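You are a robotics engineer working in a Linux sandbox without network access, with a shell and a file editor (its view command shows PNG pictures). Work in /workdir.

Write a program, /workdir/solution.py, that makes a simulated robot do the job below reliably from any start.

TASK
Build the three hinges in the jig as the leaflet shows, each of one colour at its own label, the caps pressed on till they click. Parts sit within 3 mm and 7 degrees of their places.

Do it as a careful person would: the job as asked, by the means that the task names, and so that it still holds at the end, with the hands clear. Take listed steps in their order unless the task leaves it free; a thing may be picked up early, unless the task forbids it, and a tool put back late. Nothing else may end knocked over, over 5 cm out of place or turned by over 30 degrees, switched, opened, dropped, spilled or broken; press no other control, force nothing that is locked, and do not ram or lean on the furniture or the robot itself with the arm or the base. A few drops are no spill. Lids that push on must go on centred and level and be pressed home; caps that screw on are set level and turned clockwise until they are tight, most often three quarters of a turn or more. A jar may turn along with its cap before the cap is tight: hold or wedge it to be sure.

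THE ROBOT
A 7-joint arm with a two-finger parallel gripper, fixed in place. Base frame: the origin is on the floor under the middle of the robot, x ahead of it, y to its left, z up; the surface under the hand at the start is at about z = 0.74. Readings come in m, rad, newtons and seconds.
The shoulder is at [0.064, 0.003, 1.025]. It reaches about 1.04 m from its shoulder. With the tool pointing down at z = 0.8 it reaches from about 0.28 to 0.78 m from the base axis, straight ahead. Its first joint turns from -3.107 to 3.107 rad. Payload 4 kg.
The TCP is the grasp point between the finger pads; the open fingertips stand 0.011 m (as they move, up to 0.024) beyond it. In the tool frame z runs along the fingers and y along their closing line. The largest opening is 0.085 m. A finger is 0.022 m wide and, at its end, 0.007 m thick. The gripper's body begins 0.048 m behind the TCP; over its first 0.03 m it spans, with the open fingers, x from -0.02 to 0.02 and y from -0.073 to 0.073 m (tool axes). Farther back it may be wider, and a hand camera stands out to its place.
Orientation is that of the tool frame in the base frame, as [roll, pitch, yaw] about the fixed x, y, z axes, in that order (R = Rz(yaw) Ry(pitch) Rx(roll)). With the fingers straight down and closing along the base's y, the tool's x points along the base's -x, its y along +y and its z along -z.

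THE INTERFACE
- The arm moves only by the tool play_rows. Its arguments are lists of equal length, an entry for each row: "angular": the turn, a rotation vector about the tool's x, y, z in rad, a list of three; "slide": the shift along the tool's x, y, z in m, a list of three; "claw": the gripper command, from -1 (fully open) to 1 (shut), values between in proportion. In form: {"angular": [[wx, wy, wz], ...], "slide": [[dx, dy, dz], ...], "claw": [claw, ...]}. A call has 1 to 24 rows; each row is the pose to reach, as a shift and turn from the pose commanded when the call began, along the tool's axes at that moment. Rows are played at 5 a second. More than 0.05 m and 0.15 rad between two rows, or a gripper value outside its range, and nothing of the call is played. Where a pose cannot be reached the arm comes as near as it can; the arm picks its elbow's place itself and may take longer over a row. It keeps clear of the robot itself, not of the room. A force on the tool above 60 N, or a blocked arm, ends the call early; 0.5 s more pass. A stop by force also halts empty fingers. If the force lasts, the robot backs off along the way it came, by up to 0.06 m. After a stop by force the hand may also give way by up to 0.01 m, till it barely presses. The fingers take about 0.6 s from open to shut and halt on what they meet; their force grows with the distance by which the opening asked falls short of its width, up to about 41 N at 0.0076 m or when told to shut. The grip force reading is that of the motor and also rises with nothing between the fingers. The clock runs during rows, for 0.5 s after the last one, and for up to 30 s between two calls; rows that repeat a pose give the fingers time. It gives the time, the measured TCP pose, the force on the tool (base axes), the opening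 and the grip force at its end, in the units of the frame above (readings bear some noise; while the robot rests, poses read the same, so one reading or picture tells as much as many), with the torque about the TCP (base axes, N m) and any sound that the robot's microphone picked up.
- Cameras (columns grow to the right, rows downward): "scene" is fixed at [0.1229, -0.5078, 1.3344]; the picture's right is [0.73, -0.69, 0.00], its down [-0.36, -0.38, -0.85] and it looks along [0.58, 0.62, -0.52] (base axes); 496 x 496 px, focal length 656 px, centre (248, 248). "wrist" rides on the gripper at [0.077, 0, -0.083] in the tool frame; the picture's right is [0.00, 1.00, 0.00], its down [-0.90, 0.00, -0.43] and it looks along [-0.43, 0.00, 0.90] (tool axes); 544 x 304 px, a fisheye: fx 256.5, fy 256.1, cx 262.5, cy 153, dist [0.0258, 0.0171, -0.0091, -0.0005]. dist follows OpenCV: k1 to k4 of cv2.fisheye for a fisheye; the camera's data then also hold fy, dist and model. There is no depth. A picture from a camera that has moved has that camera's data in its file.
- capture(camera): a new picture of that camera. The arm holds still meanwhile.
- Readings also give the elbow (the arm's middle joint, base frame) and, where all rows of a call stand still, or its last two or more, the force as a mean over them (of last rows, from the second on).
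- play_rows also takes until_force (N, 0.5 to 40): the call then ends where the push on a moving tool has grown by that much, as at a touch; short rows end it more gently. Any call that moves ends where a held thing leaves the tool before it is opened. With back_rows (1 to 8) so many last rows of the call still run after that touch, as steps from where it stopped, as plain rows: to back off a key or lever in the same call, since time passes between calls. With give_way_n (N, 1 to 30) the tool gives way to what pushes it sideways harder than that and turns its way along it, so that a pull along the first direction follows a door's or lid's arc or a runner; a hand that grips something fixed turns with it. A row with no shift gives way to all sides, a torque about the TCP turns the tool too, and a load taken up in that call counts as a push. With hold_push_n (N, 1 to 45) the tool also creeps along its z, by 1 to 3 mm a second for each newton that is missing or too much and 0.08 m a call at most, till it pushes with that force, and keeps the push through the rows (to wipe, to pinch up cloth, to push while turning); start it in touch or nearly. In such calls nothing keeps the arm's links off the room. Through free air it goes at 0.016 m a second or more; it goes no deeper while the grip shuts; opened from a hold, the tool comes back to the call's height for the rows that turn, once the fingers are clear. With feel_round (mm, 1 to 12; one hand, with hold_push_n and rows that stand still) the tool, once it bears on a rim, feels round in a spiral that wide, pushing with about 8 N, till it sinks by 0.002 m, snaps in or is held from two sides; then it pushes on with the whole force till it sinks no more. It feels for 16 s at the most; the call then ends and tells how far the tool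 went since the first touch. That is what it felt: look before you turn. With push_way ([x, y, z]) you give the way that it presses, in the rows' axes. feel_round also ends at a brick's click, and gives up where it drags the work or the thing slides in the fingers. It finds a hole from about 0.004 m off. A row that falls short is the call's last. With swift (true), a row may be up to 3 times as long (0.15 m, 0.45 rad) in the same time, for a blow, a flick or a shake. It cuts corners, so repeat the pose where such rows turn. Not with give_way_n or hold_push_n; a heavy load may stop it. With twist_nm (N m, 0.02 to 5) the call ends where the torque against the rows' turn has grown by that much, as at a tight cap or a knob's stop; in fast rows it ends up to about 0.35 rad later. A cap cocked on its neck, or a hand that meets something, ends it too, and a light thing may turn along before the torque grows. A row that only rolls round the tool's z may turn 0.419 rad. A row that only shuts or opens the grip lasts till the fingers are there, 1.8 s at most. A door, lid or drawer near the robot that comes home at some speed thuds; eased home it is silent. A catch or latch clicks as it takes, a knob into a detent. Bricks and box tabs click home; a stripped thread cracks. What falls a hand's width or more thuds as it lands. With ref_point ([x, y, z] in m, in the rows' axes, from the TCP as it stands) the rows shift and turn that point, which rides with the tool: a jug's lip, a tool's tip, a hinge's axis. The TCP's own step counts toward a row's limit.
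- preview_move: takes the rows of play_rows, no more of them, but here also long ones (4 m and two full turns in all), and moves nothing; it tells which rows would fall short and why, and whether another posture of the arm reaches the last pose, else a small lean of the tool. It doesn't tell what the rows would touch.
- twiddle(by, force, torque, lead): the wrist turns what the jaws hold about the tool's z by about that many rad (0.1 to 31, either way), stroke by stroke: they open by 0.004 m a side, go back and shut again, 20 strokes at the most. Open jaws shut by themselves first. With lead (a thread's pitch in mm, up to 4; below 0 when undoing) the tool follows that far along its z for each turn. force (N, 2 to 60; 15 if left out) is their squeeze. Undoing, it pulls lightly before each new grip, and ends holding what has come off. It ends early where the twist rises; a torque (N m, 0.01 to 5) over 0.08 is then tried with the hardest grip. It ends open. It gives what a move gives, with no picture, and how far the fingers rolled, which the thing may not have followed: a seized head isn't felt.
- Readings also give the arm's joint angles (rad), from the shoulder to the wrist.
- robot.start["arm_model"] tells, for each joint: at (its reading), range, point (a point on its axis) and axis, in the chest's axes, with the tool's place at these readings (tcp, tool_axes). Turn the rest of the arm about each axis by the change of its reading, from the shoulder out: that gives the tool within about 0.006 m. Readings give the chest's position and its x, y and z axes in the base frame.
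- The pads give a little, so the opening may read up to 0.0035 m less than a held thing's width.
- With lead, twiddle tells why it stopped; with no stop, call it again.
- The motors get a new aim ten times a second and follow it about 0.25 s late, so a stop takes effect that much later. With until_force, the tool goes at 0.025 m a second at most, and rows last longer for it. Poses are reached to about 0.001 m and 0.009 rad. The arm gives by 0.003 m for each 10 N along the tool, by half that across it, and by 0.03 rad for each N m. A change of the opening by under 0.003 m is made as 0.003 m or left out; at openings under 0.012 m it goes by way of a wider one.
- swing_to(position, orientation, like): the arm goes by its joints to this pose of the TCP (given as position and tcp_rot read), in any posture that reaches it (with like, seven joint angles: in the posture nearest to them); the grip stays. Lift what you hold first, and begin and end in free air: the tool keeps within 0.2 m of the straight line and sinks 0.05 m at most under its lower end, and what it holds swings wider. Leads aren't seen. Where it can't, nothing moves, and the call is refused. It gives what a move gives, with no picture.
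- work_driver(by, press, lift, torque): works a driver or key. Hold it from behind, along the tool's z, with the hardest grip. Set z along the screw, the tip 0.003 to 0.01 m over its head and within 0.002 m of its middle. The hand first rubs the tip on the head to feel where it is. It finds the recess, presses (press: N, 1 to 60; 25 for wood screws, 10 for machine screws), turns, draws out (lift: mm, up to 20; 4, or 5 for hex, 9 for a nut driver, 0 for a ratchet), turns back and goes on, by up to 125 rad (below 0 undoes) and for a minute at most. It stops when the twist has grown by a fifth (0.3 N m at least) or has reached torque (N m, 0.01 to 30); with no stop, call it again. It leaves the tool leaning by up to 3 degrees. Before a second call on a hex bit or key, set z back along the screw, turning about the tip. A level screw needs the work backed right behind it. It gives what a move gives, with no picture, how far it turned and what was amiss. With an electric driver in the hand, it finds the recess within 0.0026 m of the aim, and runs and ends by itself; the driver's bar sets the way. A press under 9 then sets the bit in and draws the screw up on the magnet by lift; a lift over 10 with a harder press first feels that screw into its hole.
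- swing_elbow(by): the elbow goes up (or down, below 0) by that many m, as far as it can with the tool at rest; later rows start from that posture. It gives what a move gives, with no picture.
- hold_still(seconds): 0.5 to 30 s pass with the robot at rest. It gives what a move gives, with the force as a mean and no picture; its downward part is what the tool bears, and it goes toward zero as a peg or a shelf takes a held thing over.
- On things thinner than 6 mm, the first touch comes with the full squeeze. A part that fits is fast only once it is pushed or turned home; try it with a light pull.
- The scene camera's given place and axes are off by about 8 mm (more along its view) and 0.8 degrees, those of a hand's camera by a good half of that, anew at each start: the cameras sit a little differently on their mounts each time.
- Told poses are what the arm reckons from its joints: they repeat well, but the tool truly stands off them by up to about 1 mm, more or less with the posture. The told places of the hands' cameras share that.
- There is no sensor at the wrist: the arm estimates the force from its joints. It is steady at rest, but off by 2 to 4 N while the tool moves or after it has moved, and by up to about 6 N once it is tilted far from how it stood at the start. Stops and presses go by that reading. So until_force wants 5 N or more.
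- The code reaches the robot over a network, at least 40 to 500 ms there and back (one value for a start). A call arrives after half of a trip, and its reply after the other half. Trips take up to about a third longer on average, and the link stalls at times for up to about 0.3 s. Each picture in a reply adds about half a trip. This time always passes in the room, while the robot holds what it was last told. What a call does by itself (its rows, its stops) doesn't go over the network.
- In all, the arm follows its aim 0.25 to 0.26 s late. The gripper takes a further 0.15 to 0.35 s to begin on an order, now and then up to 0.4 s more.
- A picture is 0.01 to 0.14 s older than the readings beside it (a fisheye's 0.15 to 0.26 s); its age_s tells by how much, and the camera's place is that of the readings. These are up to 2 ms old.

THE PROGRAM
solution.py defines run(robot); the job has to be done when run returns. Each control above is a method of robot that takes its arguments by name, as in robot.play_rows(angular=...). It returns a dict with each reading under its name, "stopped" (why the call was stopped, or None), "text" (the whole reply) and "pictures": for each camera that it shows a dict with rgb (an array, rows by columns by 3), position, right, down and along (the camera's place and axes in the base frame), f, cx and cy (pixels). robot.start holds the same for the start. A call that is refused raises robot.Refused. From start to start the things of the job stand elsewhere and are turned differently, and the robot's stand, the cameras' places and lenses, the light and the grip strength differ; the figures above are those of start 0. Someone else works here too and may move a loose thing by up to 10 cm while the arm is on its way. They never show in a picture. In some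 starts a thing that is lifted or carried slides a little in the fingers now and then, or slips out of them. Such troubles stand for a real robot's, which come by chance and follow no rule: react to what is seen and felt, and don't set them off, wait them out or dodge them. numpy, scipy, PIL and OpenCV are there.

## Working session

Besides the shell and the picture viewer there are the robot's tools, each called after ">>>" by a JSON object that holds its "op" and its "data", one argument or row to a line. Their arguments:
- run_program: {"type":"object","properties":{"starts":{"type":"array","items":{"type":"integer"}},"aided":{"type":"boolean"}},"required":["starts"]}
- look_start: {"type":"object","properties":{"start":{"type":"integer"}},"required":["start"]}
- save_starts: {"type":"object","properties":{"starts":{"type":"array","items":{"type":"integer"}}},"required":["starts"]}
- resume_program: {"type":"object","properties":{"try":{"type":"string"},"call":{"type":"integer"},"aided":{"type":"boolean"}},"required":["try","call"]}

Start 0 reads:
t: 0.0
position: [0.4771, -0.0194, 1.0287]
tcp_rot: [3.141, 0.0, 3.14]
force: [0.0, 0.0, 0.0]
wrist_torque: [0.0, 0.0, 0.0]
gripper_width: 0.0853
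gripper_force: 0.0
joint angles: [2.21, -0.798, 1.485, 1.611, 0.794, 1.604, 2.414]
elbow: [0.246, -0.232, 1.3229]
chest position: [0.0, 0.0001, 1.0248]
chest axes: [[1.0, -0.0002, 0.0], [0.0002, 1.0, 0.0], [0.0, 0.0, 1.0]]
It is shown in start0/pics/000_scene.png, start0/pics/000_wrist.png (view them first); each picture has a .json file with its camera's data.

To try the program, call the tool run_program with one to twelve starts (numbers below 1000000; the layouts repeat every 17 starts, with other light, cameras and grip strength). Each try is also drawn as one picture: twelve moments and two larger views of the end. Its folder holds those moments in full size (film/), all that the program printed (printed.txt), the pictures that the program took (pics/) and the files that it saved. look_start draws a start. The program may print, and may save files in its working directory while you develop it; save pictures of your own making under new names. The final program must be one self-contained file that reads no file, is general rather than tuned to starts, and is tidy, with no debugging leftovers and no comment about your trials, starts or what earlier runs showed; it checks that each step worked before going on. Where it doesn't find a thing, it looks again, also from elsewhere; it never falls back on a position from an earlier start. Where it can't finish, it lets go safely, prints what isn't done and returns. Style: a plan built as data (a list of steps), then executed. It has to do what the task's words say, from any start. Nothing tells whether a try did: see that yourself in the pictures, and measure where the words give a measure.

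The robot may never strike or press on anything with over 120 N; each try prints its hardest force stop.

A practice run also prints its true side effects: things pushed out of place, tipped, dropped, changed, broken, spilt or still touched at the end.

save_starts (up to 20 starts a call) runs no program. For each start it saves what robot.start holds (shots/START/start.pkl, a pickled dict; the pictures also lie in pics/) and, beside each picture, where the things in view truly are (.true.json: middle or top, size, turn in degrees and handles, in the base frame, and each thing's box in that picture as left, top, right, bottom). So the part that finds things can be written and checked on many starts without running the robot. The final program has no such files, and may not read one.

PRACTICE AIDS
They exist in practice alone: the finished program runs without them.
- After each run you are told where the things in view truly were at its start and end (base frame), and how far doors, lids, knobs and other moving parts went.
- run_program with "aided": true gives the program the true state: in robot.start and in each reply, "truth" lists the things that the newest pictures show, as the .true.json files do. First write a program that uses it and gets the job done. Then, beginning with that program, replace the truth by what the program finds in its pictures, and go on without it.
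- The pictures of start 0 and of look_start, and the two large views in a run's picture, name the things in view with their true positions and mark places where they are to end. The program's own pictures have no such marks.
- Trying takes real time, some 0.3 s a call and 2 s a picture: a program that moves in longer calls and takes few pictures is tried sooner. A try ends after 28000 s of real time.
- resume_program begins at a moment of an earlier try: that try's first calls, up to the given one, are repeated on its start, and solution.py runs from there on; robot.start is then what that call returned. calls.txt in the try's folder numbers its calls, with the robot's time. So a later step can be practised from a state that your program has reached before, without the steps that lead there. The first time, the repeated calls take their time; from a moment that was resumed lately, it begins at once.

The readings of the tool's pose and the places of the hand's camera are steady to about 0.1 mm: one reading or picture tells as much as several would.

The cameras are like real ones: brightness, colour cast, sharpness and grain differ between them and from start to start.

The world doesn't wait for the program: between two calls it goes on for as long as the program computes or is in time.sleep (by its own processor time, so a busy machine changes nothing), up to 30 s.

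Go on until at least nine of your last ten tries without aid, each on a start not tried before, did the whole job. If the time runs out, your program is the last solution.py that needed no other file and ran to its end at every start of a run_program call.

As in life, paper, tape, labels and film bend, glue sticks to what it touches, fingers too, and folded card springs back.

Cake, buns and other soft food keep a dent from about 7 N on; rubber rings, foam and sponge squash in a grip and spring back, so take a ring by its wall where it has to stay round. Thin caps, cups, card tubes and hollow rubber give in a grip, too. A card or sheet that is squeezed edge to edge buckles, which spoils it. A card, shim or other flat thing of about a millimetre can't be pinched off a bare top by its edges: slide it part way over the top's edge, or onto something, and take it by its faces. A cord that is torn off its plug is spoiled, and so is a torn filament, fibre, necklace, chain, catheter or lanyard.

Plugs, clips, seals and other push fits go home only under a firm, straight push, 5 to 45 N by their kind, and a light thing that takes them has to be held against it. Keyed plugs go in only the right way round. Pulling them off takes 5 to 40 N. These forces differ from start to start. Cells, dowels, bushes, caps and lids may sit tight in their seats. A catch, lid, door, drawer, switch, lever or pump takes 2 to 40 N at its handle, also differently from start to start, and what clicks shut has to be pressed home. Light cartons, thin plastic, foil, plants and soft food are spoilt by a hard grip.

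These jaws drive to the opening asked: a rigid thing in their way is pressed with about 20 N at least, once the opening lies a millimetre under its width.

```bash
cd /workdir; ls -laR . | head -50; cat start0/pics/*.json; nproc; python3 -V
```

```text
.:
total 16
drwxr-xr-x  4 agent agent 4096 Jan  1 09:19 .
drwxr-xr-x 22 root  root  4096 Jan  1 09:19 ..
drwxr-xr-x  2 agent agent 4096 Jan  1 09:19 pics
drwxr-xr-x  3 agent agent 4096 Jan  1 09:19 start0

./pics:
total 8
drwxr-xr-x 2 agent agent 4096 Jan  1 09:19 .
drwxr-xr-x 4 agent agent 4096 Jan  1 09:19 ..

./start0:
total 12
drwxr-xr-x 3 agent agent 4096 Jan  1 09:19 .
drwxr-xr-x 4 agent agent 4096 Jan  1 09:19 ..
drwxr-xr-x 2 agent agent 4096 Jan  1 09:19 pics

./start0/pics:
total 680
drwxr-xr-x 2 agent agent   4096 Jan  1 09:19 .
drwxr-xr-x 3 agent agent   4096 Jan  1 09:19 ..
-rw-r--r-- 1 agent agent    198 Jan  1  1970 000_scene.json
-rw-r--r-- 1 agent agent 415458 Jan  1  1970 000_scene.png
-rw-r--r-- 1 agent agent    274 Jan  1  1970 000_wrist.json
-rw-r--r-- 1 agent agent 261993 Jan  1  1970 000_wrist.png
{"position": [0.1229, -0.5078, 1.3344], "right": [0.7285, -0.685, 0.0], "down": [-0.3587, -0.3815, -0.8519], "along": [0.5836, 0.6206, -0.5237], "f": 656.4, "cx": 248.0, "cy": 248.0, "age_s": 0.126}{"position": [0.4004, -0.0197, 1.1119], "right": [0.0034, 1.0, 0.0013], "down": [0.9029, -0.0036, 0.4298], "along": [0.4298, -0.0003, -0.9029], "f": 256.5, "cx": 262.5, "cy": 153.0, "fy": 256.1, "dist": [0.0258, 0.0171, -0.0091, -0.0005], "model": "fisheye", "age_s": 0.192}2
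Python 3.13.15
```

View /workdir/start0/pics/000_scene.png

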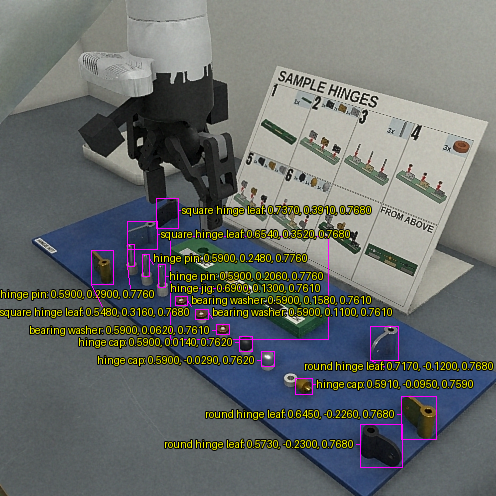

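View /workdir/start0/pics/000_wrist.png

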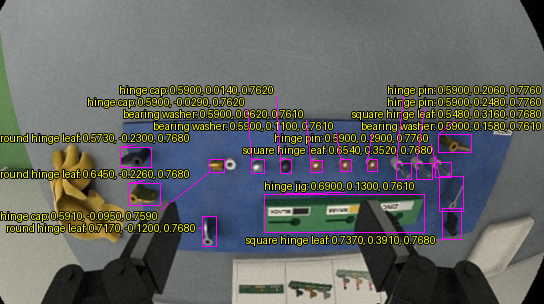

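>>> {"op": "save_starts", "data": {
  "starts": [0,1,2,3,4,5,6,7,8,9,10,11,12,13,14,15,16]
}}

```text
shots/0: start.pkl, pics/000_scene.true.json, pics/000_wrist.true.json
shots/1: start.pkl, pics/000_scene.true.json, pics/000_wrist.true.json
shots/2: start.pkl, pics/000_scene.true.json, pics/000_wrist.true.json
shots/3: start.pkl, pics/000_scene.true.json, pics/000_wrist.true.json
shots/4: start.pkl, pics/000_scene.true.json, pics/000_wrist.true.json
shots/5: start.pkl, pics/000_scene.true.json, pics/000_wrist.true.json
shots/6: start.pkl, pics/000_scene.true.json, pics/000_wrist.true.json
shots/7: start.pkl, pics/000_scene.true.json, pics/000_wrist.true.json
shots/8: start.pkl, pics/000_scene.true.json, pics/000_wrist.true.json
shots/9: start.pkl, pics/000_scene.true.json, pics/000_wrist.true.json
shots/10: start.pkl, pics/000_scene.true.json, pics/000_wrist.true.json
shots/11: start.pkl, pics/000_scene.true.json, pics/000_wrist.true.json
shots/12: start.pkl, pics/000_scene.true.json, pics/000_wrist.true.json
shots/13: start.pkl, pics/000_scene.true.json, pics/000_wrist.true.json
shots/14: start.pkl, pics/000_scene.true.json, pics/000_wrist.true.json
shots/15: start.pkl, pics/000_scene.true.json, pics/000_wrist.true.json
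shots/16: start.pkl, pics/000_scene.true.json, pics/000_wrist.true.json
```

```bash
cd /workdir; ls -R shots/0; cat shots/0/pics/000_scene.true.json; echo; python3 -c "
import pickle
d=pickle.load(open('shots/0/start.pkl','rb'))
for k,v in d.items():
    if k=='pictures':
        for c,p in v.items():
            print(c,{a:(b if a!='rgb' else b.shape) for a,b in p.items()})
    else: print(k,v)
"; pip list 2>/dev/null; free -g
```

```text
shots/0:
pics
start.pkl

shots/0/pics:
000_scene.json
000_scene.png
000_scene.true.json
000_wrist.json
000_wrist.png
000_wrist.true.json
{"time_s": 0.0, "things": [{"name": "hinge jig", "centre": [0.69, 0.13, 0.761], "size": [0.3, 0.06, 0.022], "yaw": -90.0, "tilt": 0, "foot_top_z": [0.75, 0.772], "box": [170, 236, 328, 339]}, {"name": "square hinge leaf", "centre": [0.654, 0.352, 0.768], "size": [0.054, 0.018, 0.036], "yaw": 174.0, "tilt": 0, "foot_top_z": [0.75, 0.786], "box": [127, 221, 157, 249]}, {"name": "hinge pin", "centre": [0.59, 0.29, 0.776], "size": [0.008, 0.008, 0.053], "yaw": -90.0, "tilt": 0, "foot_top_z": [0.75, 0.803], "box": [127, 244, 134, 266]}, {"name": "bearing washer", "centre": [0.59, 0.158, 0.761], "size": [0.018, 0.017, 0.005], "yaw": -90.0, "tilt": 0, "foot_top_z": [0.759, 0.764], "box": [175, 296, 187, 305]}, {"name": "round hinge leaf", "centre": [0.717, -0.12, 0.768], "size": [0.049, 0.017, 0.036], "yaw": -180.0, "tilt": 0, "foot_top_z": [0.75, 0.786], "box": [370, 326, 398, 360]}, {"name": "square hinge leaf", "centre": [0.548, 0.316, 0.768], "size": [0.054, 0.018, 0.036], "yaw": 83.0, "tilt": 0, "foot_top_z": [0.75, 0.786], "box": [91, 250, 113, 284]}, {"name": "hinge pin", "centre": [0.59, 0.248, 0.776], "size": [0.008, 0.008, 0.053], "yaw": -90.0, "tilt": 0, "foot_top_z": [0.75, 0.803], "box": [142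, 254, 149, 276]}, {"name": "bearing washer", "centre": [0.59, 0.11, 0.761], "size": [0.018, 0.017, 0.005], "yaw": -90.0, "tilt": 0, "foot_top_z": [0.759, 0.764], "box": [195, 309, 208, 319]}, {"name": "round hinge leaf", "centre": [0.645, -0.226, 0.768], "size": [0.049, 0.017, 0.036], "yaw": 80.0, "tilt": 0, "foot_top_z": [0.75, 0.786], "box": [401, 396, 436, 439]}, {"name": "square hinge leaf", "centre": [0.737, 0.391, 0.768], "size": [0.054, 0.018, 0.036], "yaw": -162.0, "tilt": 0, "foot_top_z": [0.75, 0.786], "box": [156, 198, 178, 228]}, {"name": "hinge pin", "centre": [0.59, 0.206, 0.776], "size": [0.008, 0.008, 0.053], "yaw": -90.0, "tilt": 0, "foot_top_z": [0.75, 0.803], "box": [158, 264, 165, 287]}, {"name": "bearing washer", "centre": [0.59, 0.062, 0.761], "size": [0.018, 0.017, 0.005], "yaw": -90.0, "tilt": 0, "foot_top_z": [0.759, 0.764], "box": [216, 324, 229, 334]}, {"name": "round hinge leaf", "centre": [0.573, -0.23, 0.768], "size": [0.049, 0.017, 0.036], "yaw": -84.0, "tilt": 0, "foot_top_z": [0.75, 0.786], "box": [360, 424, 402, 467]}, {"name": "hinge cap", "centre": [0.59, -0.029, 0.762], "size": [0.018, 0.018, 0.023], "yaw": -90.0, "tilt": 0, "foot_top_z": [0.751, 0.774], "box": [261, 351, 274, 366]}, {"name": "hinge cap", "centre": [0.591, -0.095, 0.759], "size": [0.018, 0.018, 0.023], "yaw": 4.0, "tilt": 94, "foot_top_z": [0.746, 0.771], "box": [295, 378, 312, 394]}, {"name": "hinge cap", "centre": [0.59, 0.014, 0.762], "size": [0.018, 0.018, 0.023], "yaw": -90.0, "tilt": 0, "foot_top_z": [0.751, 0.774], "box": [239, 336, 252, 351]}]}
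stopped None
text t: 0.0
position: [0.4771, -0.0194, 1.0287]
tcp_rot: [3.141, 0.0, 3.14]
force: [0.0, 0.0, 0.0]
wrist_torque: [0.0, 0.0, 0.0]
gripper_width: 0.0853
gripper_force: 0.0
joint angles: [2.21, -0.798, 1.485, 1.611, 0.794, 1.604, 2.414]
elbow: [0.246, -0.232, 1.3229]
chest position: [0.0, 0.0001, 1.0248]
chest axes: [[1.0, -0.0002, 0.0], [0.0002, 1.0, 0.0], [0.0, 0.0, 1.0]]
t 0.0
position [0.4771, -0.0194, 1.0287]
tcp_rot [3.141, 0.0, 3.14]
force [0.0, 0.0, 0.0]
wrist_torque [0.0, 0.0, 0.0]
gripper_width 0.0853
gripper_force 0.0
joint angles [2.21, -0.798, 1.485, 1.611, 0.794, 1.604, 2.414]
elbow [0.246, -0.232, 1.3229]
chest position [0.0, 0.0001, 1.0248]
chest axes [[1.0, -0.0002, 0.0], [0.0002, 1.0, 0.0], [0.0, 0.0, 1.0]]
scene {'position': array([ 0.1229, -0.5078,  1.3344]), 'right': array([ 0.7285, -0.685 ,  0.    ]), 'down': array([-0.3587, -0.3815, -0.8519]), 'along': array([ 0.5836,  0.6206, -0.5237]), 'f': 656.4, 'cx': 248.0, 'cy': 248.0, 'age_s': 0.126, 'rgb': (496, 496, 3)}
wrist {'position': array([ 0.4004, -0.0197,  1.1119]), 'right': array([0.0034, 1.    , 0.0013]), 'down': array([ 0.9029, -0.0036,  0.4298]), 'along': array([ 4.298e-01, -3.000e-04, -9.029e-01]), 'f': 256.5, 'cx': 262.5, 'cy': 153.0, 'fy': 256.1, 'dist': array([ 0.0258,  0.0171, -0.0091, -0.0005]), 'model': 'fisheye', 'age_s': 0.192, 'rgb': (304, 544, 3)}
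arm_model {'at': [2.20924, -0.79709, 1.48528, 1.61129, 0.79447, 1.60361, 2.41362], 'range': [[-3.05433, 3.05433], [-2.19911, 2.19911], [-3.05433, 3.05433], [0.03491, 2.53073], [-3.05433, 3.05433], [-2.04204, 2.04204], [-3.05433, 3.05433]], 'point': [[0.06, 0.0, -0.1284], [0.0643, 0.0032, 0.0], [0.1591, -0.1139, 0.147], [0.2457, -0.2315, 0.2985], [0.3983, -0.0898, 0.3099], [0.4772, -0.0193, 0.3134], [0.4772, -0.0192, 0.1459]], 'axis': [[0.0, 0.0, 1.0], [-0.8031, -0.5959, 0.0], [-0.4263, 0.5745, -0.6987], [-0.4835, 0.5081, 0.7128], [-0.7467, -0.6644, -0.0328], [-0.6647, 0.7471, -0.0005], [-0.0004, 0.0004, 1.0]], 'slides': [False, False, False, False, False, False, False], 'tcp': [0.4772, -0.0192, 0.0039], 'tool_axes': [[-1.0, 0.0009, -0.0004], [0.0009, 1.0, -0.0004], [0.0004, -0.0004, -1.0]]}
               total        used        free      shared  buff/cache   available
Mem:               3           0           3           0           0           3
Swap:              0           0           0
```

```bash
cd /workdir; mkdir -p tmp; python3 -c "
import pickle,cv2,numpy as np
d=pickle.load(open('shots/0/start.pkl','rb'))
s=d['pictures']['scene']['rgb']; w=d['pictures']['wrist']['rgb']
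cv2.imwrite('tmp/a.png',cv2.resize(s[:,:,::-1],None,fx=3,fy=3,interpolation=cv2.INTER_CUBIC))
cv2.imwrite('tmp/b.png',cv2.resize(w[:,:,::-1],None,fx=3,fy=3,interpolation=cv2.INTER_CUBIC))
"; python3 -c "
import importlib
for m in ['torch','sklearn','skimage','matplotlib','numba','mujoco','cv2','scipy']:
    try: print(m, importlib.import_module(m).__version__)
    except Exception as e: print(m,'no')
"; which gcc g++ cc
```

```text
torch no
sklearn no
skimage no
matplotlib no
numba no
mujoco 3.10.0
cv2 4.12.0
scipy 1.16.1which: no gcc in (/usr/local/sbin:/usr/local/bin:/usr/sbin:/usr/bin:/sbin:/bin)
which: no g++ in (/usr/local/sbin:/usr/local/bin:/usr/sbin:/usr/bin:/sbin:/bin)
which: no cc in (/usr/local/sbin:/usr/local/bin:/usr/sbin:/usr/bin:/sbin:/bin)
```

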